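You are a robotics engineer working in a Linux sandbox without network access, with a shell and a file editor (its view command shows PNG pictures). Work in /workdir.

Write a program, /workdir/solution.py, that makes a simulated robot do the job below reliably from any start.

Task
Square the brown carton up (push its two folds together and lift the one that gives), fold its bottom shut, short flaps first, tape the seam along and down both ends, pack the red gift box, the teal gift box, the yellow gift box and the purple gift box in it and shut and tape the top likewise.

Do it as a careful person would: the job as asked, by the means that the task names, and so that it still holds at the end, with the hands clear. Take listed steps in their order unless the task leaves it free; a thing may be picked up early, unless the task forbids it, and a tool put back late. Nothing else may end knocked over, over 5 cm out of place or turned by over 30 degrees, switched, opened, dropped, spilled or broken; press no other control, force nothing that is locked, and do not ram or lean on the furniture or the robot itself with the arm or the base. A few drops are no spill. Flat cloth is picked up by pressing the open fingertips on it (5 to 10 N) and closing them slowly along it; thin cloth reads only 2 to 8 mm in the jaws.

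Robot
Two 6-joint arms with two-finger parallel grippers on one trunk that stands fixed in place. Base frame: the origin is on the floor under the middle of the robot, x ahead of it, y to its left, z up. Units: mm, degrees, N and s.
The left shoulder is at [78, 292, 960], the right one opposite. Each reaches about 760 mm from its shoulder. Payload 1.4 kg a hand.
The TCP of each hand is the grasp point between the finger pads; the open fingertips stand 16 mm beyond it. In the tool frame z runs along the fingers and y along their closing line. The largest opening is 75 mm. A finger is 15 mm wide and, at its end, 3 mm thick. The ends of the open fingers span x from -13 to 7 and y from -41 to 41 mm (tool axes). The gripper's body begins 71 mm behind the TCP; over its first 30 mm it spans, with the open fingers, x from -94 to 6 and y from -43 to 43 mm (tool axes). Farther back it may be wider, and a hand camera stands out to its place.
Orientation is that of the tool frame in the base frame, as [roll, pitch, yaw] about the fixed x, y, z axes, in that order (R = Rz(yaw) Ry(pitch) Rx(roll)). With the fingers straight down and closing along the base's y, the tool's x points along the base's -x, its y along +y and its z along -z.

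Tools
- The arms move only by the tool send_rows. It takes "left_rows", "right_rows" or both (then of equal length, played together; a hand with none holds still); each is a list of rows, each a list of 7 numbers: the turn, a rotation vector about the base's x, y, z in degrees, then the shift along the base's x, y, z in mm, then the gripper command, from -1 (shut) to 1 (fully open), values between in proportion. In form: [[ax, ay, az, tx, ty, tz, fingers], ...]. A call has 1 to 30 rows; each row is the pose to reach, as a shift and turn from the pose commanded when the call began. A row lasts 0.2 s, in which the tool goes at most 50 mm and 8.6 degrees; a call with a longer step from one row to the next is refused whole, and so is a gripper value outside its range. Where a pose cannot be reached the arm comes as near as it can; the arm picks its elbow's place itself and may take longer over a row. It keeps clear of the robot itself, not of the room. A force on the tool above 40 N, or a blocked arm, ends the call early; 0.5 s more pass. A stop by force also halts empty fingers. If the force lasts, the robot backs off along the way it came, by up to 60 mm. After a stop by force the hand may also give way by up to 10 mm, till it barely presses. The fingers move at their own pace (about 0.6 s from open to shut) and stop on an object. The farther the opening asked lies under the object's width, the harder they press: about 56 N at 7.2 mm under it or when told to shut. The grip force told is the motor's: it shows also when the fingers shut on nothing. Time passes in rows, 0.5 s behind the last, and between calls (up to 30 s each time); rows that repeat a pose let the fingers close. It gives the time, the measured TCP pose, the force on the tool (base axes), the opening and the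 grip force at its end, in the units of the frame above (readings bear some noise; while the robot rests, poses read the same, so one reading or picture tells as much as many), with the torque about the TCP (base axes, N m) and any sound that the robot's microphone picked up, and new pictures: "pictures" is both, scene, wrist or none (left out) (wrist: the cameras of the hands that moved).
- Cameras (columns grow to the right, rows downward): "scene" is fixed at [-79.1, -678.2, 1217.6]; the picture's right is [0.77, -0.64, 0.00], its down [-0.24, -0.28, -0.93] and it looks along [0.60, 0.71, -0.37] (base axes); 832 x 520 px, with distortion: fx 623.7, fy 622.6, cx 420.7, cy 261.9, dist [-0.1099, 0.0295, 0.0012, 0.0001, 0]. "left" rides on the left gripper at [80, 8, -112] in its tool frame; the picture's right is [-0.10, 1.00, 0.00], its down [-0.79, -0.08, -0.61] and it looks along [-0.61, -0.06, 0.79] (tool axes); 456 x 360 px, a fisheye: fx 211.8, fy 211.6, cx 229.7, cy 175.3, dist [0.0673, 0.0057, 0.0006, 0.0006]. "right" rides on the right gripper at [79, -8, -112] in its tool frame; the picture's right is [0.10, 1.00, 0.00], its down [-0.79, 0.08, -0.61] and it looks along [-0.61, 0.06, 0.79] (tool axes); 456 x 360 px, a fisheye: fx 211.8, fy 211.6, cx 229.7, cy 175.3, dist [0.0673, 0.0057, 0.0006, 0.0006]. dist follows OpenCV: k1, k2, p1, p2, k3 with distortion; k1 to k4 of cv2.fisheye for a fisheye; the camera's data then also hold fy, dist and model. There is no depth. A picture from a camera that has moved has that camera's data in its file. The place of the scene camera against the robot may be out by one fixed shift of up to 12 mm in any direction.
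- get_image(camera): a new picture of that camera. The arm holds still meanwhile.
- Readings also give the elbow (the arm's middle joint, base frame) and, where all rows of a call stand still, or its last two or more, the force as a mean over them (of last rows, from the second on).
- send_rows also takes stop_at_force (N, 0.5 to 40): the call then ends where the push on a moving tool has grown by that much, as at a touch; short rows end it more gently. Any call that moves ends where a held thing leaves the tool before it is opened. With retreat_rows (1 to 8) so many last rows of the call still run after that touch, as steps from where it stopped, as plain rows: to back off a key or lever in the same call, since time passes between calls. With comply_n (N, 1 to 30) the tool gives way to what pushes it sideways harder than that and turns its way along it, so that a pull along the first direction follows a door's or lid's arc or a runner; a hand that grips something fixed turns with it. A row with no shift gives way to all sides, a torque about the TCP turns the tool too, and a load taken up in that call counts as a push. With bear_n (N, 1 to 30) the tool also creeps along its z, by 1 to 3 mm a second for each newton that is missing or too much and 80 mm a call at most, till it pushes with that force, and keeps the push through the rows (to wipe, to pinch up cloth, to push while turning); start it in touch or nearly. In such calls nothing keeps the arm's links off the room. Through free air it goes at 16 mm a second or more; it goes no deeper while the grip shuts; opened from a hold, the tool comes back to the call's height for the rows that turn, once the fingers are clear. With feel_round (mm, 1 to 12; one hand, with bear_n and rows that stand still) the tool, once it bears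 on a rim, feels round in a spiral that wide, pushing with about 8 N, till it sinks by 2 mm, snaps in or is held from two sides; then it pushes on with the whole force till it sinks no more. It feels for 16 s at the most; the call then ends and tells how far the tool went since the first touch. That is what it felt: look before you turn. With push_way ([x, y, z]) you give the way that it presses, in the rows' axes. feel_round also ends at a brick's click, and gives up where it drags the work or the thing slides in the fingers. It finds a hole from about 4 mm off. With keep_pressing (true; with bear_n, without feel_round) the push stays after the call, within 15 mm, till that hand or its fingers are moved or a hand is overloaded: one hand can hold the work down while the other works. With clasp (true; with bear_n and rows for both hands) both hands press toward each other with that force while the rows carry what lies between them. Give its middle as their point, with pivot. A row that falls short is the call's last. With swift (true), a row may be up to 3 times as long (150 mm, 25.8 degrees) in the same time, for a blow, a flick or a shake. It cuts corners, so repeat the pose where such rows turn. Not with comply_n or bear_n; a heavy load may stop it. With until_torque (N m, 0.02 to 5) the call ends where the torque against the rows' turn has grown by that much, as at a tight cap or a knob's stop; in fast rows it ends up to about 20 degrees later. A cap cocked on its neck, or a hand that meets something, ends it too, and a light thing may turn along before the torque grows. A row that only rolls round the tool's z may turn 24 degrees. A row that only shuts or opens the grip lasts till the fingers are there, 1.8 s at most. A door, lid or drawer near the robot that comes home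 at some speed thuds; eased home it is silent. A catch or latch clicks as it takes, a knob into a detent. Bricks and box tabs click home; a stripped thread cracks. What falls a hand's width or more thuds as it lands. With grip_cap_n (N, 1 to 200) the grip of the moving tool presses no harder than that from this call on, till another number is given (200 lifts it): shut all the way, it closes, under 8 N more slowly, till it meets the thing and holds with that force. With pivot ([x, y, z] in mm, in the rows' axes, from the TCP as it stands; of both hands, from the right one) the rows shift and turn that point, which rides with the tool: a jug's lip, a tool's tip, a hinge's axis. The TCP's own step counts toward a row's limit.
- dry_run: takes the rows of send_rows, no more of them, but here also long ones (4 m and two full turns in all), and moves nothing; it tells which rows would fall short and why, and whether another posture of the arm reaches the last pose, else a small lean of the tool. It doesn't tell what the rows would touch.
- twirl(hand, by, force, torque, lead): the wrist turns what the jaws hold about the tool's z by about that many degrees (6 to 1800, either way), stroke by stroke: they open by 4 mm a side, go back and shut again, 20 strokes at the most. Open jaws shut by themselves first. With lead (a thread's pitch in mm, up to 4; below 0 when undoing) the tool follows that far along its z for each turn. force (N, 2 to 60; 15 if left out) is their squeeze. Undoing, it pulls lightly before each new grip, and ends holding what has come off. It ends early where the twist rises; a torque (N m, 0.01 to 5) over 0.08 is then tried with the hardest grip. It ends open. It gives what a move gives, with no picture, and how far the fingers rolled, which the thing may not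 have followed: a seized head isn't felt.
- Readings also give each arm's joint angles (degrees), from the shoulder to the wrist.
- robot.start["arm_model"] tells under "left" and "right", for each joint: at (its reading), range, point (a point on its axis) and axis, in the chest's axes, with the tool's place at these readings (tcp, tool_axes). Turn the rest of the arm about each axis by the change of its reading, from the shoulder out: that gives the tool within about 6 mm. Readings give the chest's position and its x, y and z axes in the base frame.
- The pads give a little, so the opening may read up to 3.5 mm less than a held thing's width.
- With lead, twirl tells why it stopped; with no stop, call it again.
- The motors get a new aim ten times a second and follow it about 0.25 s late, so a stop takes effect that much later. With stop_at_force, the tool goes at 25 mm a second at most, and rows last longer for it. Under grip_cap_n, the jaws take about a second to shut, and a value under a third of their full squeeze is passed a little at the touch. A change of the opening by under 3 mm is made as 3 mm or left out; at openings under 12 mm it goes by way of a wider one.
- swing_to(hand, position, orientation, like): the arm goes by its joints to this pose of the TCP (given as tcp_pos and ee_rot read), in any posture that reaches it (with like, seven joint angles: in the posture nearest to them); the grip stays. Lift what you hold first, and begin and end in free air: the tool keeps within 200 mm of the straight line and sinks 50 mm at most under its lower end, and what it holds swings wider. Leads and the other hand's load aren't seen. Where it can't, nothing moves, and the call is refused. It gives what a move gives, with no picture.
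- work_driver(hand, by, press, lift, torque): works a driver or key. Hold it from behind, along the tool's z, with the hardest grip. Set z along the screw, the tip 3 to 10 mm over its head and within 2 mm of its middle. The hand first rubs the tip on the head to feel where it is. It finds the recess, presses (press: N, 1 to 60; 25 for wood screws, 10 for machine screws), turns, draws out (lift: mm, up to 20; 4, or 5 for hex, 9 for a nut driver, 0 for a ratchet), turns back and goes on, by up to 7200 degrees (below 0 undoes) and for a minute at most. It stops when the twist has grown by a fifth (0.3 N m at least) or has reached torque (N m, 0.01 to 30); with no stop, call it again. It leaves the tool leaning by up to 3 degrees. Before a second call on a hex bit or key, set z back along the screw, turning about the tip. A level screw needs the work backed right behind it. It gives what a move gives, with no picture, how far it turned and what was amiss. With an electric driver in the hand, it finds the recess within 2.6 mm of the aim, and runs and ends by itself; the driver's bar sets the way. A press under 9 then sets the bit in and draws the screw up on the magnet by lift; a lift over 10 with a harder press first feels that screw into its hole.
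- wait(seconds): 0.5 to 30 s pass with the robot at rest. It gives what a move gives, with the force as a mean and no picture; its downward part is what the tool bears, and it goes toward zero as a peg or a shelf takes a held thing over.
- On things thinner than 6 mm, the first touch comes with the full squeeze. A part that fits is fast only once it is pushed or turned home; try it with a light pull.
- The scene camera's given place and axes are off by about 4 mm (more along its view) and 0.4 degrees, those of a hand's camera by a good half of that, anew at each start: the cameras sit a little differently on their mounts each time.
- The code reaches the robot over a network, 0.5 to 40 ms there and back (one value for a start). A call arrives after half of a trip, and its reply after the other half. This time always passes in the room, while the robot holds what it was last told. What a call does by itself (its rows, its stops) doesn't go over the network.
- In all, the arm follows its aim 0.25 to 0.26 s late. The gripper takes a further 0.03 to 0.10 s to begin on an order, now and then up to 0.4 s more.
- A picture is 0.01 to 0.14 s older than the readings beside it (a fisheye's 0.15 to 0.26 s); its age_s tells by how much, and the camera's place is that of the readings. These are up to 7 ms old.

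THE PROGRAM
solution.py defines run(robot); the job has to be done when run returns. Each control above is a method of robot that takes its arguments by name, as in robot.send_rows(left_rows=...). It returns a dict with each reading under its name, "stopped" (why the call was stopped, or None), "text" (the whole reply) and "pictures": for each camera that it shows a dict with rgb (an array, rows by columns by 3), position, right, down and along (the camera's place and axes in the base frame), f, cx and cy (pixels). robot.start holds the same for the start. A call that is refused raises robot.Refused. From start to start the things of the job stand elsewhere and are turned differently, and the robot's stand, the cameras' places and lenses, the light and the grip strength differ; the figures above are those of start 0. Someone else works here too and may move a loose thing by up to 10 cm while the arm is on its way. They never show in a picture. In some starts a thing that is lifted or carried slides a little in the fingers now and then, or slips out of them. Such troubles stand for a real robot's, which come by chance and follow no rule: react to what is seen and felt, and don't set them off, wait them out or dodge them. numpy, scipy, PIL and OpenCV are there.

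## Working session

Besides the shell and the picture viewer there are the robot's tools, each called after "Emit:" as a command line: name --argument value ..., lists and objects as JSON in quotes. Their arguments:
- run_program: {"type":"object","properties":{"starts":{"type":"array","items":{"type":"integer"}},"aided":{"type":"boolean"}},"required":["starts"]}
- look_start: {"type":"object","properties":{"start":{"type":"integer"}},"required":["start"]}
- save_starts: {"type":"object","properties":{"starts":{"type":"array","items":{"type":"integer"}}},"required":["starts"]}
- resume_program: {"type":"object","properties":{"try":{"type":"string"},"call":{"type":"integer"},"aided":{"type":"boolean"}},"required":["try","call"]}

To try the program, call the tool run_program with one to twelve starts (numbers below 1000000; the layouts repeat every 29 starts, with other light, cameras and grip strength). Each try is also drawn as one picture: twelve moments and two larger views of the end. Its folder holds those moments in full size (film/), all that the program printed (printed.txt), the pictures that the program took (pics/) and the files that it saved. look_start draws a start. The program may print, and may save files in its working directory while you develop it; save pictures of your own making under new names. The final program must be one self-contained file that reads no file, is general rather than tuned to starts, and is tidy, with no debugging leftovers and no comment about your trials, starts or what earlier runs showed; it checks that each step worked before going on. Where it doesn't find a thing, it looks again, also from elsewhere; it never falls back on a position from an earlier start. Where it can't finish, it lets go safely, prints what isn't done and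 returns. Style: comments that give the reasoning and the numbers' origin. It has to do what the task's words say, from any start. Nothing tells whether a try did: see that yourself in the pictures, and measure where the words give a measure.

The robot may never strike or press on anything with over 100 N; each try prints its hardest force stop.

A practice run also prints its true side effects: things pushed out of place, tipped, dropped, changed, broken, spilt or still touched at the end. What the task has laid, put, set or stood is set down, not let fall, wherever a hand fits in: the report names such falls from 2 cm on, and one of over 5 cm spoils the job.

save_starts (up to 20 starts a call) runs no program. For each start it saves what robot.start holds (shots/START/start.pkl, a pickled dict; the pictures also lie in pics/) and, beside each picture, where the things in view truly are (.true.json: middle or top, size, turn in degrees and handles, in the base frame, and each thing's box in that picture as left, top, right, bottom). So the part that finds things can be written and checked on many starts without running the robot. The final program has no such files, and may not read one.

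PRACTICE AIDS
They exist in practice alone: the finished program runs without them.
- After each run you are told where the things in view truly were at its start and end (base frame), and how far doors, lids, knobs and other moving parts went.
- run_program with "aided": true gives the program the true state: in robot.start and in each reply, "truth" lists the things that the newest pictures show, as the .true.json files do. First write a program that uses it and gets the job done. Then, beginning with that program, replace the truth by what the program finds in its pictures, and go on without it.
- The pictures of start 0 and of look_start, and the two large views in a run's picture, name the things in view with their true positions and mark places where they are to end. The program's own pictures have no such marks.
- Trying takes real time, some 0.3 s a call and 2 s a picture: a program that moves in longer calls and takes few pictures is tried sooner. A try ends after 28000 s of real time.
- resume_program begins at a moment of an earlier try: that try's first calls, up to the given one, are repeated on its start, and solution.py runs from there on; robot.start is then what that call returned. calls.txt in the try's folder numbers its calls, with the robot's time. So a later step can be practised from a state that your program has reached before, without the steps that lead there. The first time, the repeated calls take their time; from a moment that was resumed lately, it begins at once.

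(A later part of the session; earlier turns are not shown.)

Emit:
run_program --starts '[176,178,179,181,182,183,184,187,188,190,193,194]' --aided true

```text
start 176: the program ran to its end; ended at 1234 s after 691 calls; force stops 0; side effects: none; picture: runs/097_start176/film.png
truly, at the start (base frame, mm): brown carton middle [497.0, -145.0, 742.0], turned -74.0 degrees; red gift box middle [536.0, 93.0, 786.0], turned 101.0 degrees; brown carton inside top [454.0, -157.0, 818.0], turned -74.0 degrees; teal gift box middle [521.0, 192.0, 786.0], turned 94.0 degrees; yellow gift box middle [437.0, 78.0, 786.0], turned 96.0 degrees; purple gift box middle [422.0, 177.0, 786.0], turned 103.0 degrees; brown carton left bottom flap middle [406.0, -135.0, 748.0], turned to 0.0 degrees (shut 90.0, open 0.0); brown carton front bottom flap middle [412.0, -169.0, 742.0], turned to 0.0 degrees (shut 90.0, open 0.0); gift board middle [479.0, 135.0, 744.0], turned 98.0 degrees; brown carton left wall middle [487.0, -111.0, 748.0], turned to 2.0 degrees (shut 90.0, open 0.0); brown carton back bottom flap middle [454.0, -313.0, 751.0], turned to 0.0 degrees (shut 90.0, open 0.0); brown carton right bottom flap middle [467.0, -346.0, 744.0], turned to -0.0 degrees (shut 90.0, open 0.0); brown carton left top flap middle [569.0, -87.0, 748.0], turned to 0.0 degrees (shut 90.0, open 0.0); brown carton back wall middle [539.0, -289.0, 751.0], turned to 178.0 degrees (shut 90.0, open 0.0); brown carton front top flap middle [583.0, -120.0, 742.0], turned to 0.0 degrees (shut 90.0, open 0.0); brown carton right wall middle [549.0, -323.0, 744.0], turned to 2.0 degrees (shut 90.0, open 0.0)
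truly, at the end (base frame, mm): brown carton left top flap middle [437.0, -94.0, 839.0], turned to 90.0 degrees (shut 90.0, open 0.0); brown carton back top flap middle [448.0, -178.0, 843.0], turned to 90.2 degrees (shut 90.0, open 0.0); brown carton left wall middle [415.0, -63.0, 792.0], turned to 88.7 degrees (shut 90.0, open 0.0); brown carton back wall middle [416.0, -200.0, 792.0], turned to 91.3 degrees (shut 90.0, open 0.0); brown carton front top flap middle [509.0, -131.0, 843.0], turned to 90.3 degrees (shut 90.0, open 0.0); brown carton right top flap middle [520.0, -216.0, 839.0], turned to 90.7 degrees (shut 90.0, open 0.0); brown carton back bottom flap middle [448.0, -178.0, 742.0], turned to 90.0 degrees (shut 90.0, open 0.0); gift board middle [479.0, 135.0, 744.0], turned 98.0 degrees; brown carton right wall middle [542.0, -247.0, 792.0], turned to 88.7 degrees (shut 90.0, open 0.0)
truly, parts that move: brown carton left bottom flap turns from 90 (shut) to 0 (open) degrees: 0 at the start, 0 to 154.2 on the way, 89.7 at the end; brown carton front bottom flap turns from 90 (shut) to 0 (open) degrees: 0 at the start, -0.5 to 90.4 on the way, 90.2 at the end; brown carton left wall turns from 90 (shut) to 0 (open) degrees: 2 at the start, 2 to 135 on the way, 88.7 at the end; brown carton back bottom flap turns from 90 (shut) to 0 (open) degrees: 0 at the start, -11.8 to 90.4 on the way, 90 at the end; brown carton right bottom flap turns from 90 (shut) to 0 (open) degrees: -0 at the start, -0.8 to 148.5 on the way, 89.7 at the end; brown carton left top flap turns from 90 (shut) to 0 (open) degrees: 0 at the start, 0 to 103 on the way, 90 at the end; brown carton back wall turns from 90 (shut) to 0 (open) degrees: 178 at the start, 45 to 178 on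 the way, 91.3 at the end; brown carton front top flap turns from 90 (shut) to 0 (open) degrees: 0 at the start, -14.5 to 90.3 on the way, 90.3 at the end

start 178: the program ran to its end; ended at 664 s after 373 calls; force stops 0; side effects: none; picture: runs/097_start178/film.png
truly, at the start (base frame, mm): red gift box middle [628.0, 74.0, 786.0], turned 102.0 degrees; brown carton inside top [488.0, -131.0, 818.0], turned -92.0 degrees; teal gift box middle [612.0, 173.0, 786.0], turned 95.0 degrees; yellow gift box middle [529.0, 58.0, 786.0], turned 97.0 degrees; purple gift box middle [513.0, 157.0, 786.0], turned 104.0 degrees; brown carton left bottom flap middle [450.0, -94.0, 748.0], turned to 0.0 degrees (shut 90.0, open 0.0); brown carton front bottom flap middle [444.0, -129.0, 742.0], turned to 0.0 degrees (shut 90.0, open 0.0); brown carton back bottom flap middle [438.0, -279.0, 751.0], turned to 0.0 degrees (shut 90.0, open 0.0); brown carton left wall middle [534.0, -98.0, 748.0], turned to 2.0 degrees (shut 90.0, open 0.0); brown carton right bottom flap middle [440.0, -314.0, 744.0], turned to -0.0 degrees (shut 90.0, open 0.0); gift board middle [570.0, 115.0, 744.0], turned 99.0 degrees; brown carton back wall middle [527.0, -282.0, 751.0], turned to 178.0 degrees (shut 90.0, open 0.0); brown carton right wall middle [525.0, -318.0, 744.0], turned to 2.0 degrees (shut 90.0, open 0.0); brown carton left top flap middle [619.0, -101.0, 748.0], turned to 0.0 degrees (shut 90.0, open 0.0); brown carton front top flap middle [622.0, -136.0, 742.0], turned to 0.0 degrees (shut 90.0, open 0.0); brown carton back top flap middle [616.0, -286.0, 751.0], turned to 0.0 degrees (shut 90.0, open 0.0)
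truly, at the end (base frame, mm): brown carton middle [435.0, -189.0, 866.0], turned -52.0 degrees; red gift box middle [628.0, 74.0, 786.0], turned 102.0 degrees; brown carton inside top [495.0, -141.0, 911.0], turned -52.0 degrees; teal gift box middle [612.0, 173.0, 786.0], turned 95.0 degrees; yellow gift box middle [529.0, 58.0, 786.0], turned 97.0 degrees; purple gift box middle [513.0, 157.0, 786.0], turned 104.0 degrees; brown carton left bottom flap middle [450.0, -86.0, 912.0], turned to 92.0 degrees (shut 90.0, open 0.0); brown carton left wall middle [428.0, -55.0, 866.0], turned to 88.0 degrees (shut 90.0, open 0.0); brown carton front bottom flap middle [465.0, -165.0, 917.0], turned to 90.4 degrees (shut 90.0, open 0.0); brown carton left top flap middle [428.0, -55.0, 782.0], turned to 0.0 degrees (shut 90.0, open 0.0); brown carton back bottom flap middle [529.0, -121.0, 917.0], turned to 90.3 degrees (shut 90.0, open 0.0); brown carton front top flap middle [435.0, -188.0, 778.0], turned to 0.5 degrees (shut 90.0, open 0.0); brown carton right bottom flap middle [543.0, -200.0, 913.0], turned to 90.8 degrees (shut 90.0, open 0.0); brown carton right wall middle [566.0, -231.0, 866.0], turned to 88.0 degrees (shut 90.0, open 0.0); brown carton right top flap middle [566.0, -231.0, 782.0], turned to -0.3 degrees (shut 90.0, open 0.0); gift board middle [570.0, 115.0, 744.0], turned 99.0 degrees
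truly, parts that move: brown carton left bottom flap turns from 90 (shut) to 0 (open) degrees: 0 at the start, 0 to 152.4 on the way, 92 at the end; brown carton front bottom flap turns from 90 (shut) to 0 (open) degrees: 0 at the start, -0.7 to 90.4 on the way, 90.4 at the end; brown carton back bottom flap turns from 90 (shut) to 0 (open) degrees: 0 at the start, -10.5 to 90.3 on the way, 90.3 at the end; brown carton left wall turns from 90 (shut) to 0 (open) degrees: 2 at the start, 2 to 135 on the way, 88 at the end; brown carton right bottom flap turns from 90 (shut) to 0 (open) degrees: -0 at the start, -2.4 to 150.5 on the way, 90.8 at the end; brown carton back wall turns from 90 (shut) to 0 (open) degrees: 178 at the start, 45 to 178 on the way, 92 at the end; brown carton right wall turns from 90 (shut) to 0 (open) degrees: 2 at the start, 2 to 135 on the way, 88 at the end; brown carton left top flap turns from 90 (shut) to 0 (open) degrees: 0 at the start, 0 to 0 on the way, 0 at the end
Trouble: a move was cut short: right hand out of reach, approached as far as the arm can
Trouble: a move was cut short: right hand out of reach, approached as far as the arm can
Trouble: a move was cut short: stopped in row 13 (right hand): the held thing left the tool; the commanded pose is now the measured one
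Trouble: no free way for the hands
Trouble: no free way for the hands
Trouble: no free way for the hands

start 179: the program ran to its end; ended at 1224 s after 695 calls; force stops 0; side effects: none; picture: runs/097_start179/film.png
truly, at the start (base frame, mm): red gift box middle [473.0, 218.0, 786.0], turned -156.0 degrees; brown carton inside top [422.0, -105.0, 818.0], turned -94.0 degrees; teal gift box middle [380.0, 183.0, 786.0], turned -163.0 degrees; yellow gift box middle [509.0, 125.0, 786.0], turned -161.0 degrees; purple gift box middle [415.0, 89.0, 786.0], turned -154.0 degrees; gift board middle [444.0, 154.0, 744.0], turned -159.0 degrees; brown carton left bottom flap middle [384.0, -67.0, 748.0], turned to 0.0 degrees (shut 90.0, open 0.0); brown carton front bottom flap middle [378.0, -101.0, 742.0], turned to 0.0 degrees (shut 90.0, open 0.0); brown carton back bottom flap middle [367.0, -251.0, 751.0], turned to 0.0 degrees (shut 90.0, open 0.0); brown carton left wall middle [469.0, -73.0, 748.0], turned to 2.0 degrees (shut 90.0, open 0.0); brown carton right bottom flap middle [369.0, -286.0, 744.0], turned to -0.0 degrees (shut 90.0, open 0.0); brown carton back wall middle [456.0, -257.0, 751.0], turned to 178.0 degrees (shut 90.0, open 0.0); brown carton right wall middle [453.0, -293.0, 744.0], turned to 2.0 degrees (shut 90.0, open 0.0); brown carton left top flap middle [554.0, -79.0, 748.0], turned to 0.0 degrees (shut 90.0, open 0.0); brown carton front top flap middle [555.0, -114.0, 742.0], turned to 0.0 degrees (shut 90.0, open 0.0); brown carton back top flap middle [544.0, -264.0, 751.0], turned to 0.0 degrees (shut 90.0, open 0.0)
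truly, at the end (base frame, mm): brown carton middle [548.0, -110.0, 792.0], turned -55.0 degrees; brown carton left top flap middle [445.0, -95.0, 839.0], turned to 90.0 degrees (shut 90.0, open 0.0); brown carton back top flap middle [456.0, -180.0, 843.0], turned to 90.2 degrees (shut 90.0, open 0.0); brown carton left wall middle [422.0, -64.0, 792.0], turned to 87.6 degrees (shut 90.0, open 0.0); brown carton back wall middle [425.0, -202.0, 792.0], turned to 92.4 degrees (shut 90.0, open 0.0); brown carton front top flap middle [516.0, -132.0, 843.0], turned to 90.3 degrees (shut 90.0, open 0.0); gift board middle [444.0, 154.0, 744.0], turned -159.0 degrees; brown carton right top flap middle [527.0, -217.0, 838.0], turned to 91.2 degrees (shut 90.0, open 0.0); brown carton back bottom flap middle [456.0, -180.0, 742.0], turned to 90.0 degrees (shut 90.0, open 0.0); brown carton right wall middle [550.0, -248.0, 792.0], turned to 87.6 degrees (shut 90.0, open 0.0)
truly, parts that move: brown carton left bottom flap turns from 90 (shut) to 0 (open) degrees: 0 at the start, 0 to 154 on the way, 89.7 at the end; brown carton front bottom flap turns from 90 (shut) to 0 (open) degrees: 0 at the start, -0.5 to 90.4 on the way, 90 at the end; brown carton back bottom flap turns from 90 (shut) to 0 (open) degrees: 0 at the start, -16.1 to 90.4 on the way, 90 at the end; brown carton left wall turns from 90 (shut) to 0 (open) degrees: 2 at the start, 2 to 134.2 on the way, 87.6 at the end; brown carton right bottom flap turns from 90 (shut) to 0 (open) degrees: -0 at the start, -3.2 to 151.6 on the way, 89.7 at the end; brown carton back wall turns from 90 (shut) to 0 (open) degrees: 178 at the start, 45.8 to 178 on the way, 92.4 at the end; brown carton right wall turns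 from 90 (shut) to 0 (open) degrees: 2 at the start, 2 to 134.2 on the way, 87.6 at the end; brown carton left top flap turns from 90 (shut) to 0 (open) degrees: 0 at the start, 0 to 101.9 on the way, 90 at the end

start 181: the program ran to its end; ended at 1218 s after 662 calls; force stops 0; side effects: none; picture: runs/097_start181/film.png
truly, at the start (base frame, mm): brown carton middle [430.0, -137.0, 742.0], turned -68.0 degrees; red gift box middle [430.0, 166.0, 786.0], turned -82.0 degrees; brown carton inside top [388.0, -154.0, 818.0], turned -68.0 degrees; teal gift box middle [439.0, 66.0, 786.0], turned -89.0 degrees; yellow gift box middle [530.0, 174.0, 786.0], turned -87.0 degrees; purple gift box middle [538.0, 74.0, 786.0], turned -80.0 degrees; brown carton left bottom flap middle [338.0, -136.0, 748.0], turned to 0.0 degrees (shut 90.0, open 0.0); brown carton front bottom flap middle [347.0, -170.0, 742.0], turned to 0.0 degrees (shut 90.0, open 0.0); brown carton left wall middle [417.0, -104.0, 748.0], turned to 2.0 degrees (shut 90.0, open 0.0); gift board middle [484.0, 120.0, 744.0], turned -85.0 degrees; brown carton back bottom flap middle [403.0, -309.0, 751.0], turned to 0.0 degrees (shut 90.0, open 0.0); brown carton left top flap middle [495.0, -73.0, 748.0], turned to 0.0 degrees (shut 90.0, open 0.0); brown carton back wall middle [486.0, -276.0, 751.0], turned to 178.0 degrees (shut 90.0, open 0.0); brown carton front top flap middle [512.0, -104.0, 742.0], turned to 0.0 degrees (shut 90.0, open 0.0); brown carton right bottom flap middle [420.0, -340.0, 744.0], turned to -0.0 degrees (shut 90.0, open 0.0); brown carton right wall middle [499.0, -309.0, 744.0], turned to 2.0 degrees (shut 90.0, open 0.0)
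truly, at the end (base frame, mm): brown carton left top flap middle [439.0, -107.0, 839.0], turned to 89.9 degrees (shut 90.0, open 0.0); brown carton back top flap middle [452.0, -190.0, 843.0], turned to 90.2 degrees (shut 90.0, open 0.0); brown carton left wall middle [416.0, -76.0, 792.0], turned to 89.2 degrees (shut 90.0, open 0.0); brown carton back wall middle [421.0, -213.0, 792.0], turned to 90.8 degrees (shut 90.0, open 0.0); brown carton front top flap middle [513.0, -143.0, 843.0], turned to 90.3 degrees (shut 90.0, open 0.0); brown carton back bottom flap middle [452.0, -190.0, 742.0], turned to 90.0 degrees (shut 90.0, open 0.0); brown carton right top flap middle [526.0, -226.0, 838.0], turned to 92.0 degrees (shut 90.0, open 0.0); gift board middle [484.0, 120.0, 744.0], turned -85.0 degrees; brown carton right wall middle [548.0, -256.0, 792.0], turned to 89.2 degrees (shut 90.0, open 0.0)
truly, parts that move: brown carton left bottom flap turns from 90 (shut) to 0 (open) degrees: 0 at the start, 0 to 151.3 on the way, 89.7 at the end; brown carton front bottom flap turns from 90 (shut) to 0 (open) degrees: 0 at the start, -0.7 to 90.4 on the way, 90.2 at the end; brown carton left wall turns from 90 (shut) to 0 (open) degrees: 2 at the start, 2 to 135 on the way, 89.2 at the end; brown carton back bottom flap turns from 90 (shut) to 0 (open) degrees: 0 at the start, -11.6 to 90.4 on the way, 90 at the end; brown carton left top flap turns from 90 (shut) to 0 (open) degrees: 0 at the start, 0 to 102.6 on the way, 89.9 at the end; brown carton back wall turns from 90 (shut) to 0 (open) degrees: 178 at the start, 45 to 178 on the way, 90.8 at the end; brown carton front top flap turns from 90 (shut) to 0 (open) degrees: 0 at the start, -12 to 90.3 on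 the way, 90.3 at the end; brown carton right bottom flap turns from 90 (shut) to 0 (open) degrees: -0 at the start, -0.5 to 146.4 on the way, 89.7 at the end

start 182: the program ran to its end; ended at 1225 s after 687 calls; force stops 0; side effects: none; picture: runs/097_start182/film.png
truly, at the start (base frame, mm): red gift box middle [580.0, 102.0, 786.0], turned 105.0 degrees; brown carton inside top [441.0, -111.0, 818.0], turned -108.0 degrees; teal gift box middle [559.0, 200.0, 786.0], turned 98.0 degrees; yellow gift box middle [482.0, 81.0, 786.0], turned 100.0 degrees; purple gift box middle [461.0, 179.0, 786.0], turned 107.0 degrees; brown carton front bottom flap middle [399.0, -97.0, 742.0], turned to 0.0 degrees (shut 90.0, open 0.0); brown carton left bottom flap middle [414.0, -65.0, 748.0], turned to 0.0 degrees (shut 90.0, open 0.0); brown carton back bottom flap middle [353.0, -240.0, 751.0], turned to 0.0 degrees (shut 90.0, open 0.0); brown carton left wall middle [494.0, -91.0, 748.0], turned to 2.0 degrees (shut 90.0, open 0.0); brown carton back wall middle [437.0, -267.0, 751.0], turned to 178.0 degrees (shut 90.0, open 0.0); gift board middle [521.0, 140.0, 744.0], turned 102.0 degrees; brown carton left top flap middle [575.0, -117.0, 748.0], turned to 0.0 degrees (shut 90.0, open 0.0); brown carton front top flap middle [568.0, -152.0, 742.0], turned to 0.0 degrees (shut 90.0, open 0.0); brown carton back top flap middle [522.0, -294.0, 751.0], turned to 0.0 degrees (shut 90.0, open 0.0)
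truly, at the end (base frame, mm): brown carton middle [544.0, -113.0, 792.0], turned -56.0 degrees; brown carton left top flap middle [441.0, -96.0, 839.0], turned to 90.0 degrees (shut 90.0, open 0.0); brown carton back top flap middle [450.0, -181.0, 843.0], turned to 90.2 degrees (shut 90.0, open 0.0); brown carton left wall middle [419.0, -65.0, 792.0], turned to 88.5 degrees (shut 90.0, open 0.0); brown carton back wall middle [419.0, -202.0, 792.0], turned to 91.5 degrees (shut 90.0, open 0.0); brown carton front top flap middle [512.0, -135.0, 843.0], turned to 90.3 degrees (shut 90.0, open 0.0); brown carton right top flap middle [522.0, -219.0, 838.0], turned to 91.2 degrees (shut 90.0, open 0.0); gift board middle [521.0, 140.0, 744.0], turned 102.0 degrees; brown carton right wall middle [544.0, -250.0, 792.0], turned to 88.5 degrees (shut 90.0, open 0.0)
truly, parts that move: brown carton front bottom flap turns from 90 (shut) to 0 (open) degrees: 0 at the start, -1 to 90.4 on the way, 90 at the end; brown carton left bottom flap turns from 90 (shut) to 0 (open) degrees: 0 at the start, 0 to 151.7 on the way, 89.7 at the end; brown carton back bottom flap turns from 90 (shut) to 0 (open) degrees: 0 at the start, -17.1 to 90.4 on the way, 90 at the end; brown carton left wall turns from 90 (shut) to 0 (open) degrees: 2 at the start, 2 to 135 on the way, 88.5 at the end; brown carton back wall turns from 90 (shut) to 0 (open) degrees: 178 at the start, 45 to 178 on the way, 91.5 at the end; brown carton left top flap turns from 90 (shut) to 0 (open) degrees: 0 at the start, 0 to 102.1 on the way, 90 at the end; brown carton front top flap turns from 90 (shut) to 0 (open) degrees: 0 at the start, -11.5 to 90.3 on the way, 90.3 at the end; brown carton back top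 flap turns from 90 (shut) to 0 (open) degrees: 0 at the start, -1.2 to 90.3 on the way, 90.2 at the end

start 183: the program ran to its end; ended at 1356 s after 736 calls; force stops 0; side effects: none; picture: runs/097_start183/film.png
truly, at the start (base frame, mm): red gift box middle [551.0, 212.0, 786.0], turned 168.0 degrees; brown carton inside top [461.0, -203.0, 818.0], turned -90.0 degrees; teal gift box middle [454.0, 237.0, 786.0], turned 161.0 degrees; yellow gift box middle [526.0, 115.0, 786.0], turned 163.0 degrees; purple gift box middle [429.0, 140.0, 786.0], turned 170.0 degrees; brown carton left bottom flap middle [420.0, -168.0, 748.0], turned to 0.0 degrees (shut 90.0, open 0.0); brown carton front bottom flap middle [416.0, -204.0, 742.0], turned to 0.0 degrees (shut 90.0, open 0.0); brown carton left wall middle [505.0, -168.0, 748.0], turned to 2.0 degrees (shut 90.0, open 0.0); gift board middle [490.0, 176.0, 744.0], turned 165.0 degrees; brown carton back bottom flap middle [417.0, -353.0, 751.0], turned to 0.0 degrees (shut 90.0, open 0.0); brown carton left top flap middle [590.0, -167.0, 748.0], turned to 0.0 degrees (shut 90.0, open 0.0); brown carton right bottom flap middle [421.0, -389.0, 744.0], turned to -0.0 degrees (shut 90.0, open 0.0); brown carton back wall middle [506.0, -353.0, 751.0], turned to 178.0 degrees (shut 90.0, open 0.0); brown carton right wall middle [506.0, -388.0, 744.0], turned to 2.0 degrees (shut 90.0, open 0.0); brown carton back top flap middle [595.0, -352.0, 751.0], turned to 0.0 degrees (shut 90.0, open 0.0); brown carton right top flap middle [591.0, -387.0, 744.0], turned to -0.0 degrees (shut 90.0, open 0.0)
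truly, at the end (base frame, mm): brown carton left top flap middle [438.0, -101.0, 839.0], turned to 90.0 degrees (shut 90.0, open 0.0); brown carton back top flap middle [448.0, -186.0, 843.0], turned to 90.2 degrees (shut 90.0, open 0.0); brown carton left wall middle [416.0, -70.0, 792.0], turned to 88.3 degrees (shut 90.0, open 0.0); brown carton back wall middle [416.0, -207.0, 792.0], turned to 91.7 degrees (shut 90.0, open 0.0); brown carton front top flap middle [509.0, -139.0, 843.0], turned to 90.3 degrees (shut 90.0, open 0.0); brown carton right top flap middle [519.0, -224.0, 839.0], turned to 90.5 degrees (shut 90.0, open 0.0); brown carton back bottom flap middle [448.0, -186.0, 742.0], turned to 90.0 degrees (shut 90.0, open 0.0); gift board middle [490.0, 176.0, 744.0], turned 165.0 degrees; brown carton right wall middle [541.0, -255.0, 792.0], turned to 88.3 degrees (shut 90.0, open 0.0)
truly, parts that move: brown carton left bottom flap turns from 90 (shut) to 0 (open) degrees: 0 at the start, 0 to 154.5 on the way, 89.7 at the end; brown carton front bottom flap turns from 90 (shut) to 0 (open) degrees: 0 at the start, -0.8 to 90.4 on the way, 90 at the end; brown carton left wall turns from 90 (shut) to 0 (open) degrees: 2 at the start, 2 to 135 on the way, 88.3 at the end; brown carton back bottom flap turns from 90 (shut) to 0 (open) degrees: 0 at the start, -12.1 to 90.4 on the way, 90 at the end; brown carton left top flap turns from 90 (shut) to 0 (open) degrees: 0 at the start, 0 to 101.7 on the way, 90 at the end; brown carton right bottom flap turns from 90 (shut) to 0 (open) degrees: -0 at the start, -1.3 to 150.1 on the way, 89.7 at the end; brown carton back wall turns from 90 (shut) to 0 (open) degrees: 178 at the start, 45 to 178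 on the way, 91.7 at the end; brown carton right wall turns from 90 (shut) to 0 (open) degrees: 2 at the start, 2 to 135 on the way, 88.3 at the end
Trouble: not where it was: red

start 184: the program ran to its end; ended at 1200 s after 665 calls; force stops 0; side effects: none; picture: runs/097_start184/film.png
truly, at the start (base frame, mm): red gift box middle [470.0, 170.0, 786.0], turned -87.0 degrees; brown carton inside top [457.0, -114.0, 818.0], turned -85.0 degrees; teal gift box middle [470.0, 70.0, 786.0], turned -94.0 degrees; yellow gift box middle [570.0, 170.0, 786.0], turned -92.0 degrees; purple gift box middle [570.0, 70.0, 786.0], turned -85.0 degrees; brown carton left bottom flap middle [413.0, -83.0, 748.0], turned to 0.0 degrees (shut 90.0, open 0.0); brown carton front bottom flap middle [413.0, -118.0, 742.0], turned to 0.1 degrees (shut 90.0, open 0.0); brown carton left wall middle [498.0, -75.0, 748.0], turned to 2.0 degrees (shut 90.0, open 0.0); brown carton back bottom flap middle [426.0, -268.0, 751.0], turned to 0.0 degrees (shut 90.0, open 0.0); gift board middle [520.0, 120.0, 744.0], turned -90.0 degrees; brown carton right bottom flap middle [434.0, -302.0, 744.0], turned to -0.0 degrees (shut 90.0, open 0.0); brown carton back wall middle [515.0, -259.0, 751.0], turned to 178.0 degrees (shut 90.0, open 0.0); brown carton left top flap middle [582.0, -67.0, 748.0], turned to 0.0 degrees (shut 90.0, open 0.0); brown carton right wall middle [518.0, -295.0, 744.0], turned to 2.0 degrees (shut 90.0, open 0.0); brown carton front top flap middle [589.0, -102.0, 742.0], turned to 0.1 degrees (shut 90.0, open 0.0); brown carton back top flap middle [603.0, -251.0, 751.0], turned to 0.0 degrees (shut 90.0, open 0.0)
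truly, at the end (base frame, mm): brown carton left top flap middle [440.0, -100.0, 839.0], turned to 90.0 degrees (shut 90.0, open 0.0); brown carton back top flap middle [449.0, -186.0, 843.0], turned to 90.2 degrees (shut 90.0, open 0.0); brown carton left wall middle [418.0, -69.0, 792.0], turned to 88.3 degrees (shut 90.0, open 0.0); brown carton back wall middle [417.0, -207.0, 792.0], turned to 91.7 degrees (shut 90.0, open 0.0); brown carton front top flap middle [511.0, -139.0, 843.0], turned to 90.3 degrees (shut 90.0, open 0.0); brown carton right top flap middle [520.0, -224.0, 838.0], turned to 91.0 degrees (shut 90.0, open 0.0); brown carton back bottom flap middle [449.0, -186.0, 742.0], turned to 90.0 degrees (shut 90.0, open 0.0); brown carton right wall middle [542.0, -255.0, 792.0], turned to 88.3 degrees (shut 90.0, open 0.0); gift board middle [520.0, 120.0, 744.0], turned -90.0 degrees
truly, parts that move: brown carton left bottom flap turns from 90 (shut) to 0 (open) degrees: 0 at the start, 0 to 154.1 on the way, 89.7 at the end; brown carton front bottom flap turns from 90 (shut) to 0 (open) degrees: 0.1 at the start, -0.9 to 90.4 on the way, 90.2 at the end; brown carton left wall turns from 90 (shut) to 0 (open) degrees: 2 at the start, 2 to 135 on the way, 88.3 at the end; brown carton back bottom flap turns from 90 (shut) to 0 (open) degrees: 0 at the start, -13.7 to 90.3 on the way, 90 at the end; brown carton right bottom flap turns from 90 (shut) to 0 (open) degrees: -0 at the start, -3.4 to 148.7 on the way, 89.7 at the end; brown carton back wall turns from 90 (shut) to 0 (open) degrees: 178 at the start, 45 to 178 on the way, 91.7 at the end; brown carton left top flap turns from 90 (shut) to 0 (open) degrees: 0 at the start, -0.2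 to 103.2 on the way, 90 at the end; brown carton right wall turns from 90 (shut) to 0 (open) degrees: 2 at the start, 2 to 135 on the way, 88.3 at the end

start 187: the program ran to its end; ended at 1223 s after 675 calls; force stops 0; side effects: none; picture: runs/097_start187/film.png
truly, at the start (base frame, mm): red gift box middle [582.0, 63.0, 786.0], turned 108.0 degrees; brown carton inside top [475.0, -165.0, 818.0], turned -90.0 degrees; teal gift box middle [557.0, 160.0, 786.0], turned 100.0 degrees; yellow gift box middle [485.0, 38.0, 786.0], turned 102.0 degrees; purple gift box middle [460.0, 135.0, 786.0], turned 110.0 degrees; brown carton left bottom flap middle [435.0, -130.0, 748.0], turned to 0.0 degrees (shut 90.0, open 0.0); brown carton front bottom flap middle [431.0, -165.0, 742.0], turned to 0.0 degrees (shut 90.0, open 0.0); gift board middle [521.0, 99.0, 744.0], turned 105.0 degrees; brown carton back bottom flap middle [431.0, -315.0, 751.0], turned to 0.0 degrees (shut 90.0, open 0.0); brown carton right bottom flap middle [435.0, -350.0, 744.0], turned to -0.0 degrees (shut 90.0, open 0.0); brown carton left wall middle [520.0, -130.0, 748.0], turned to 2.0 degrees (shut 90.0, open 0.0); brown carton back wall middle [520.0, -315.0, 751.0], turned to 178.0 degrees (shut 90.0, open 0.0); brown carton right wall middle [520.0, -350.0, 744.0], turned to 2.0 degrees (shut 90.0, open 0.0); brown carton left top flap middle [605.0, -130.0, 748.0], turned to 0.0 degrees (shut 90.0, open 0.0); brown carton front top flap middle [609.0, -165.0, 742.0], turned to 0.0 degrees (shut 90.0, open 0.0); brown carton back top flap middle [609.0, -315.0, 751.0], turned to 0.0 degrees (shut 90.0, open 0.0)
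truly, at the end (base frame, mm): brown carton middle [544.0, -154.0, 792.0], turned -56.0 degrees; brown carton left top flap middle [440.0, -137.0, 839.0], turned to 90.0 degrees (shut 90.0, open 0.0); brown carton left wall middle [418.0, -106.0, 792.0], turned to 89.3 degrees (shut 90.0, open 0.0); brown carton back top flap middle [450.0, -220.0, 843.0], turned to 90.2 degrees (shut 90.0, open 0.0); brown carton back wall middle [418.0, -242.0, 792.0], turned to 90.7 degrees (shut 90.0, open 0.0); brown carton front top flap middle [513.0, -175.0, 843.0], turned to 90.3 degrees (shut 90.0, open 0.0); brown carton right top flap middle [523.0, -259.0, 839.0], turned to 90.9 degrees (shut 90.0, open 0.0); gift board middle [521.0, 99.0, 744.0], turned 105.0 degrees; brown carton right wall middle [545.0, -290.0, 792.0], turned to 89.3 degrees (shut 90.0, open 0.0)
truly, parts that move: brown carton left bottom flap turns from 90 (shut) to 0 (open) degrees: 0 at the start, 0 to 149.7 on the way, 89.7 at the end; brown carton front bottom flap turns from 90 (shut) to 0 (open) degrees: 0 at the start, -1.1 to 90.3 on the way, 90.2 at the end; brown carton back bottom flap turns from 90 (shut) to 0 (open) degrees: 0 at the start, -11 to 90.3 on the way, 90 at the end; brown carton right bottom flap turns from 90 (shut) to 0 (open) degrees: -0 at the start, -2.1 to 149.5 on the way, 89.7 at the end; brown carton left wall turns from 90 (shut) to 0 (open) degrees: 2 at the start, 2 to 135 on the way, 89.3 at the end; brown carton back wall turns from 90 (shut) to 0 (open) degrees: 178 at the start, 45 to 178 on the way, 90.7 at the end; brown carton right wall turns from 90 (shut) to 0 (open) degrees: 2 at the start, 2 to 135 on the way, 89.3 at the end; brown carton left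 top flap turns from 90 (shut) to 0 (open) degrees: 0 at the start, 0 to 102.4 on the way, 90 at the end

start 188: the program ran to its end; ended at 1185 s after 671 calls; force stops 0; side effects: none; picture: runs/097_start188/film.png
truly, at the start (base frame, mm): red gift box middle [487.0, 185.0, 786.0], turned -85.0 degrees; brown carton inside top [470.0, -165.0, 818.0], turned -94.0 degrees; teal gift box middle [491.0, 85.0, 786.0], turned -92.0 degrees; yellow gift box middle [587.0, 189.0, 786.0], turned -90.0 degrees; purple gift box middle [591.0, 89.0, 786.0], turned -83.0 degrees; brown carton left bottom flap middle [432.0, -127.0, 748.0], turned to 0.0 degrees (shut 90.0, open 0.0); brown carton front bottom flap middle [425.0, -162.0, 742.0], turned to 0.0 degrees (shut 90.0, open 0.0); brown carton back bottom flap middle [416.0, -311.0, 751.0], turned to 0.0 degrees (shut 90.0, open 0.0); brown carton left wall middle [516.0, -133.0, 748.0], turned to 2.0 degrees (shut 90.0, open 0.0); gift board middle [539.0, 137.0, 744.0], turned -88.0 degrees; brown carton back wall middle [504.0, -317.0, 751.0], turned to 178.0 degrees (shut 90.0, open 0.0); brown carton left top flap middle [601.0, -138.0, 748.0], turned to 0.0 degrees (shut 90.0, open 0.0); brown carton front top flap middle [603.0, -173.0, 742.0], turned to 0.0 degrees (shut 90.0, open 0.0); brown carton back top flap middle [593.0, -323.0, 751.0], turned to 0.0 degrees (shut 90.0, open 0.0)
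truly, at the end (base frame, mm): brown carton middle [549.0, -116.0, 792.0], turned -55.0 degrees; brown carton left top flap middle [446.0, -101.0, 839.0], turned to 90.0 degrees (shut 90.0, open 0.0); brown carton back top flap middle [457.0, -185.0, 843.0], turned to 90.2 degrees (shut 90.0, open 0.0); brown carton left wall middle [423.0, -70.0, 792.0], turned to 88.6 degrees (shut 90.0, open 0.0); brown carton back wall middle [425.0, -207.0, 792.0], turned to 91.4 degrees (shut 90.0, open 0.0); brown carton front top flap middle [518.0, -138.0, 843.0], turned to 90.3 degrees (shut 90.0, open 0.0); brown carton right top flap middle [529.0, -222.0, 839.0], turned to 90.0 degrees (shut 90.0, open 0.0); brown carton right wall middle [551.0, -253.0, 792.0], turned to 88.6 degrees (shut 90.0, open 0.0); gift board middle [539.0, 137.0, 744.0], turned -88.0 degrees
truly, parts that move: brown carton left bottom flap turns from 90 (shut) to 0 (open) degrees: 0 at the start, 0 to 151.1 on the way, 89.7 at the end; brown carton front bottom flap turns from 90 (shut) to 0 (open) degrees: 0 at the start, -1.1 to 90.4 on the way, 90 at the end; brown carton back bottom flap turns from 90 (shut) to 0 (open) degrees: 0 at the start, -11.8 to 90.4 on the way, 90 at the end; brown carton left wall turns from 90 (shut) to 0 (open) degrees: 2 at the start, 2 to 135 on the way, 88.6 at the end; brown carton back wall turns from 90 (shut) to 0 (open) degrees: 178 at the start, 45 to 178 on the way, 91.4 at the end; brown carton left top flap turns from 90 (shut) to 0 (open) degrees: 0 at the start, 0 to 101.8 on the way, 90 at the end; brown carton front top flap turns from 90 (shut) to 0 (open) degrees: 0 at the start, -11.8 to 90.3 on the way, 90.3 at the end; brown carton back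 top flap turns from 90 (shut) to 0 (open) degrees: 0 at the start, 0 to 90.3 on the way, 90.2 at the end

start 190: the program ran to its end; ended at 1254 s after 705 calls; force stops 0; side effects: none; picture: runs/097_start190/film.png
truly, at the start (base frame, mm): brown carton middle [435.0, -85.0, 742.0], turned -77.0 degrees; red gift box middle [450.0, 111.0, 786.0], turned -1.0 degrees; brown carton inside top [392.0, -95.0, 818.0], turned -77.0 degrees; teal gift box middle [550.0, 105.0, 786.0], turned -8.0 degrees; yellow gift box middle [457.0, 211.0, 786.0], turned -6.0 degrees; purple gift box middle [556.0, 205.0, 786.0], turned 1.0 degrees; brown carton left bottom flap middle [345.0, -70.0, 748.0], turned to 0.0 degrees (shut 90.0, open 0.0); brown carton front bottom flap middle [349.0, -105.0, 742.0], turned to 0.0 degrees (shut 90.0, open 0.0); brown carton left wall middle [427.0, -51.0, 748.0], turned to 2.0 degrees (shut 90.0, open 0.0); gift board middle [503.0, 158.0, 744.0], turned -4.0 degrees; brown carton back bottom flap middle [384.0, -251.0, 751.0], turned to 0.0 degrees (shut 90.0, open 0.0); brown carton left top flap middle [510.0, -31.0, 748.0], turned to 0.0 degrees (shut 90.0, open 0.0); brown carton right bottom flap middle [396.0, -284.0, 744.0], turned to -0.0 degrees (shut 90.0, open 0.0); brown carton back wall middle [470.0, -231.0, 751.0], turned to 178.0 degrees (shut 90.0, open 0.0); brown carton front top flap middle [522.0, -64.0, 742.0], turned to 0.0 degrees (shut 90.0, open 0.0); brown carton right wall middle [478.0, -265.0, 744.0], turned to 2.0 degrees (shut 90.0, open 0.0)
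truly, at the end (base frame, mm): brown carton left top flap middle [440.0, -94.0, 839.0], turned to 90.0 degrees (shut 90.0, open 0.0); brown carton back top flap middle [452.0, -179.0, 843.0], turned to 90.2 degrees (shut 90.0, open 0.0); brown carton left wall middle [417.0, -64.0, 792.0], turned to 88.4 degrees (shut 90.0, open 0.0); brown carton back wall middle [421.0, -201.0, 792.0], turned to 91.6 degrees (shut 90.0, open 0.0); brown carton front top flap middle [513.0, -131.0, 843.0], turned to 90.3 degrees (shut 90.0, open 0.0); brown carton right top flap middle [524.0, -215.0, 839.0], turned to 90.8 degrees (shut 90.0, open 0.0); brown carton back bottom flap middle [452.0, -179.0, 742.0], turned to 90.0 degrees (shut 90.0, open 0.0); gift board middle [503.0, 158.0, 744.0], turned -4.0 degrees; brown carton right wall middle [547.0, -246.0, 792.0], turned to 88.4 degrees (shut 90.0, open 0.0)
truly, parts that move: brown carton left bottom flap turns from 90 (shut) to 0 (open) degrees: 0 at the start, 0 to 150.4 on the way, 89.7 at the end; brown carton front bottom flap turns from 90 (shut) to 0 (open) degrees: 0 at the start, -0.7 to 90.4 on the way, 90 at the end; brown carton left wall turns from 90 (shut) to 0 (open) degrees: 2 at the start, 2 to 135 on the way, 88.4 at the end; brown carton back bottom flap turns from 90 (shut) to 0 (open) degrees: 0 at the start, -15.1 to 90.3 on the way, 90 at the end; brown carton left top flap turns from 90 (shut) to 0 (open) degrees: 0 at the start, -0.1 to 101.9 on the way, 90 at the end; brown carton right bottom flap turns from 90 (shut) to 0 (open) degrees: -0 at the start, -3.2 to 146.3 on the way, 89.7 at the end; brown carton back wall turns from 90 (shut) to 0 (open) degrees: 178 at the start, 45 to 178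 on the way, 91.6 at the end; brown carton front top flap turns from 90 (shut) to 0 (open) degrees: 0 at the start, -12.2 to 90.3 on the way, 90.3 at the end

start 193: the program ran to its end; ended at 1257 s after 701 calls; force stops 0; side effects: none; picture: runs/097_start193/film.png
truly, at the start (base frame, mm): red gift box middle [548.0, 157.0, 786.0], turned 105.0 degrees; brown carton inside top [400.0, -96.0, 818.0], turned -79.0 degrees; teal gift box middle [527.0, 255.0, 786.0], turned 98.0 degrees; yellow gift box middle [451.0, 136.0, 786.0], turned 100.0 degrees; purple gift box middle [430.0, 234.0, 786.0], turned 107.0 degrees; brown carton left bottom flap middle [354.0, -69.0, 748.0], turned to 0.0 degrees (shut 90.0, open 0.0); brown carton front bottom flap middle [357.0, -105.0, 742.0], turned to 0.0 degrees (shut 90.0, open 0.0); brown carton left wall middle [438.0, -53.0, 748.0], turned to 2.0 degrees (shut 90.0, open 0.0); gift board middle [489.0, 195.0, 744.0], turned 102.0 degrees; brown carton back bottom flap middle [385.0, -252.0, 751.0], turned to 0.0 degrees (shut 90.0, open 0.0); brown carton left top flap middle [521.0, -37.0, 748.0], turned to 0.0 degrees (shut 90.0, open 0.0); brown carton right bottom flap middle [396.0, -286.0, 744.0], turned to -0.0 degrees (shut 90.0, open 0.0); brown carton back wall middle [473.0, -235.0, 751.0], turned to 178.0 degrees (shut 90.0, open 0.0); brown carton front top flap middle [531.0, -71.0, 742.0], turned to 0.0 degrees (shut 90.0, open 0.0); brown carton right wall middle [479.0, -270.0, 744.0], turned to 2.0 degrees (shut 90.0, open 0.0); brown carton back top flap middle [560.0, -218.0, 751.0], turned to 0.0 degrees (shut 90.0, open 0.0)
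truly, at the end (base frame, mm): brown carton middle [544.0, -112.0, 792.0], turned -55.0 degrees; brown carton left top flap middle [440.0, -96.0, 839.0], turned to 90.0 degrees (shut 90.0, open 0.0); brown carton back top flap middle [451.0, -180.0, 843.0], turned to 90.2 degrees (shut 90.0, open 0.0); brown carton left wall middle [418.0, -65.0, 792.0], turned to 88.8 degrees (shut 90.0, open 0.0); brown carton back wall middle [420.0, -202.0, 792.0], turned to 91.2 degrees (shut 90.0, open 0.0); brown carton front top flap middle [513.0, -134.0, 843.0], turned to 90.3 degrees (shut 90.0, open 0.0); brown carton right top flap middle [524.0, -218.0, 838.0], turned to 92.0 degrees (shut 90.0, open 0.0); brown carton back bottom flap middle [451.0, -180.0, 742.0], turned to 90.0 degrees (shut 90.0, open 0.0); gift board middle [489.0, 195.0, 744.0], turned 102.0 degrees; brown carton right wall middle [546.0, -249.0, 792.0], turned to 88.8 degrees (shut 90.0, open 0.0)
truly, parts that move: brown carton left bottom flap turns from 90 (shut) to 0 (open) degrees: 0 at the start, 0 to 154.7 on the way, 89.7 at the end; brown carton front bottom flap turns from 90 (shut) to 0 (open) degrees: 0 at the start, -1 to 90.4 on the way, 90.2 at the end; brown carton left wall turns from 90 (shut) to 0 (open) degrees: 2 at the start, 2 to 135 on the way, 88.8 at the end; brown carton back bottom flap turns from 90 (shut) to 0 (open) degrees: 0 at the start, -11.4 to 90.4 on the way, 90 at the end; brown carton left top flap turns from 90 (shut) to 0 (open) degrees: 0 at the start, 0 to 102.5 on the way, 90 at the end; brown carton right bottom flap turns from 90 (shut) to 0 (open) degrees: -0 at the start, -1.4 to 148.6 on the way, 89.7 at the end; brown carton back wall turns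 from 90 (shut) to 0 (open) degrees: 178 at the start, 45 to 178 on the way, 91.2 at the end; brown carton front top flap turns from 90 (shut) to 0 (open) degrees: 0 at the start, -11.4 to 90.3 on the way, 90.3 at the end

start 194: the program ran to its end; ended at 1182 s after 651 calls; force stops 0; side effects: none; picture: runs/097_start194/film.png
truly, at the start (base frame, mm): brown carton middle [402.0, -152.0, 742.0], turned -84.0 degrees; red gift box middle [485.0, 70.0, 786.0], turned 89.0 degrees; brown carton inside top [358.0, -156.0, 818.0], turned -84.0 degrees; teal gift box middle [492.0, 170.0, 786.0], turned 82.0 degrees; yellow gift box middle [385.0, 77.0, 786.0], turned 84.0 degrees; purple gift box middle [393.0, 177.0, 786.0], turned 91.0 degrees; brown carton left bottom flap middle [314.0, -126.0, 748.0], turned to 0.0 degrees (shut 90.0, open 0.0); brown carton front bottom flap middle [314.0, -161.0, 742.0], turned to 0.0 degrees (shut 90.0, open 0.0); brown carton left wall middle [399.0, -117.0, 748.0], turned to 2.0 degrees (shut 90.0, open 0.0); gift board middle [439.0, 123.0, 744.0], turned 86.0 degrees; brown carton back bottom flap middle [331.0, -310.0, 751.0], turned to 0.0 degrees (shut 90.0, open 0.0); brown carton left top flap middle [483.0, -107.0, 748.0], turned to 0.0 degrees (shut 90.0, open 0.0); brown carton back wall middle [419.0, -301.0, 751.0], turned to 178.0 degrees (shut 90.0, open 0.0); brown carton front top flap middle [491.0, -142.0, 742.0], turned to 0.0 degrees (shut 90.0, open 0.0); brown carton right bottom flap middle [338.0, -345.0, 744.0], turned to -0.0 degrees (shut 90.0, open 0.0); brown carton right wall middle [423.0, -336.0, 744.0], turned to 2.0 degrees (shut 90.0, open 0.0)
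truly, at the end (base frame, mm): brown carton left top flap middle [436.0, -101.0, 839.0], turned to 90.0 degrees (shut 90.0, open 0.0); brown carton back top flap middle [447.0, -185.0, 843.0], turned to 90.2 degrees (shut 90.0, open 0.0); brown carton left wall middle [414.0, -70.0, 792.0], turned to 89.1 degrees (shut 90.0, open 0.0); brown carton back wall middle [415.0, -207.0, 792.0], turned to 90.9 degrees (shut 90.0, open 0.0); brown carton front top flap middle [509.0, -139.0, 843.0], turned to 90.3 degrees (shut 90.0, open 0.0); brown carton right top flap middle [519.0, -223.0, 838.0], turned to 91.7 degrees (shut 90.0, open 0.0); brown carton back bottom flap middle [447.0, -185.0, 742.0], turned to 90.0 degrees (shut 90.0, open 0.0); gift board middle [439.0, 123.0, 744.0], turned 86.0 degrees; brown carton right wall middle [542.0, -254.0, 792.0], turned to 89.1 degrees (shut 90.0, open 0.0)
truly, parts that move: brown carton left bottom flap turns from 90 (shut) to 0 (open) degrees: 0 at the start, 0 to 150.7 on the way, 89.7 at the end; brown carton front bottom flap turns from 90 (shut) to 0 (open) degrees: 0 at the start, -0.9 to 90.4 on the way, 90.2 at the end; brown carton left wall turns from 90 (shut) to 0 (open) degrees: 2 at the start, 2 to 135 on the way, 89.1 at the end; brown carton back bottom flap turns from 90 (shut) to 0 (open) degrees: 0 at the start, -11.7 to 90.3 on the way, 90 at the end; brown carton left top flap turns from 90 (shut) to 0 (open) degrees: 0 at the start, 0 to 101.3 on the way, 90 at the end; brown carton back wall turns from 90 (shut) to 0 (open) degrees: 178 at the start, 45 to 178 on the way, 90.9 at the end; brown carton front top flap turns from 90 (shut) to 0 (open) degrees: 0 at the start, -11.9 to 90.3 on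 the way, 90.3 at the end; brown carton right bottom flap turns from 90 (shut) to 0 (open) degrees: -0 at the start, -0.9 to 148.7 on the way, 89.7 at the end
```

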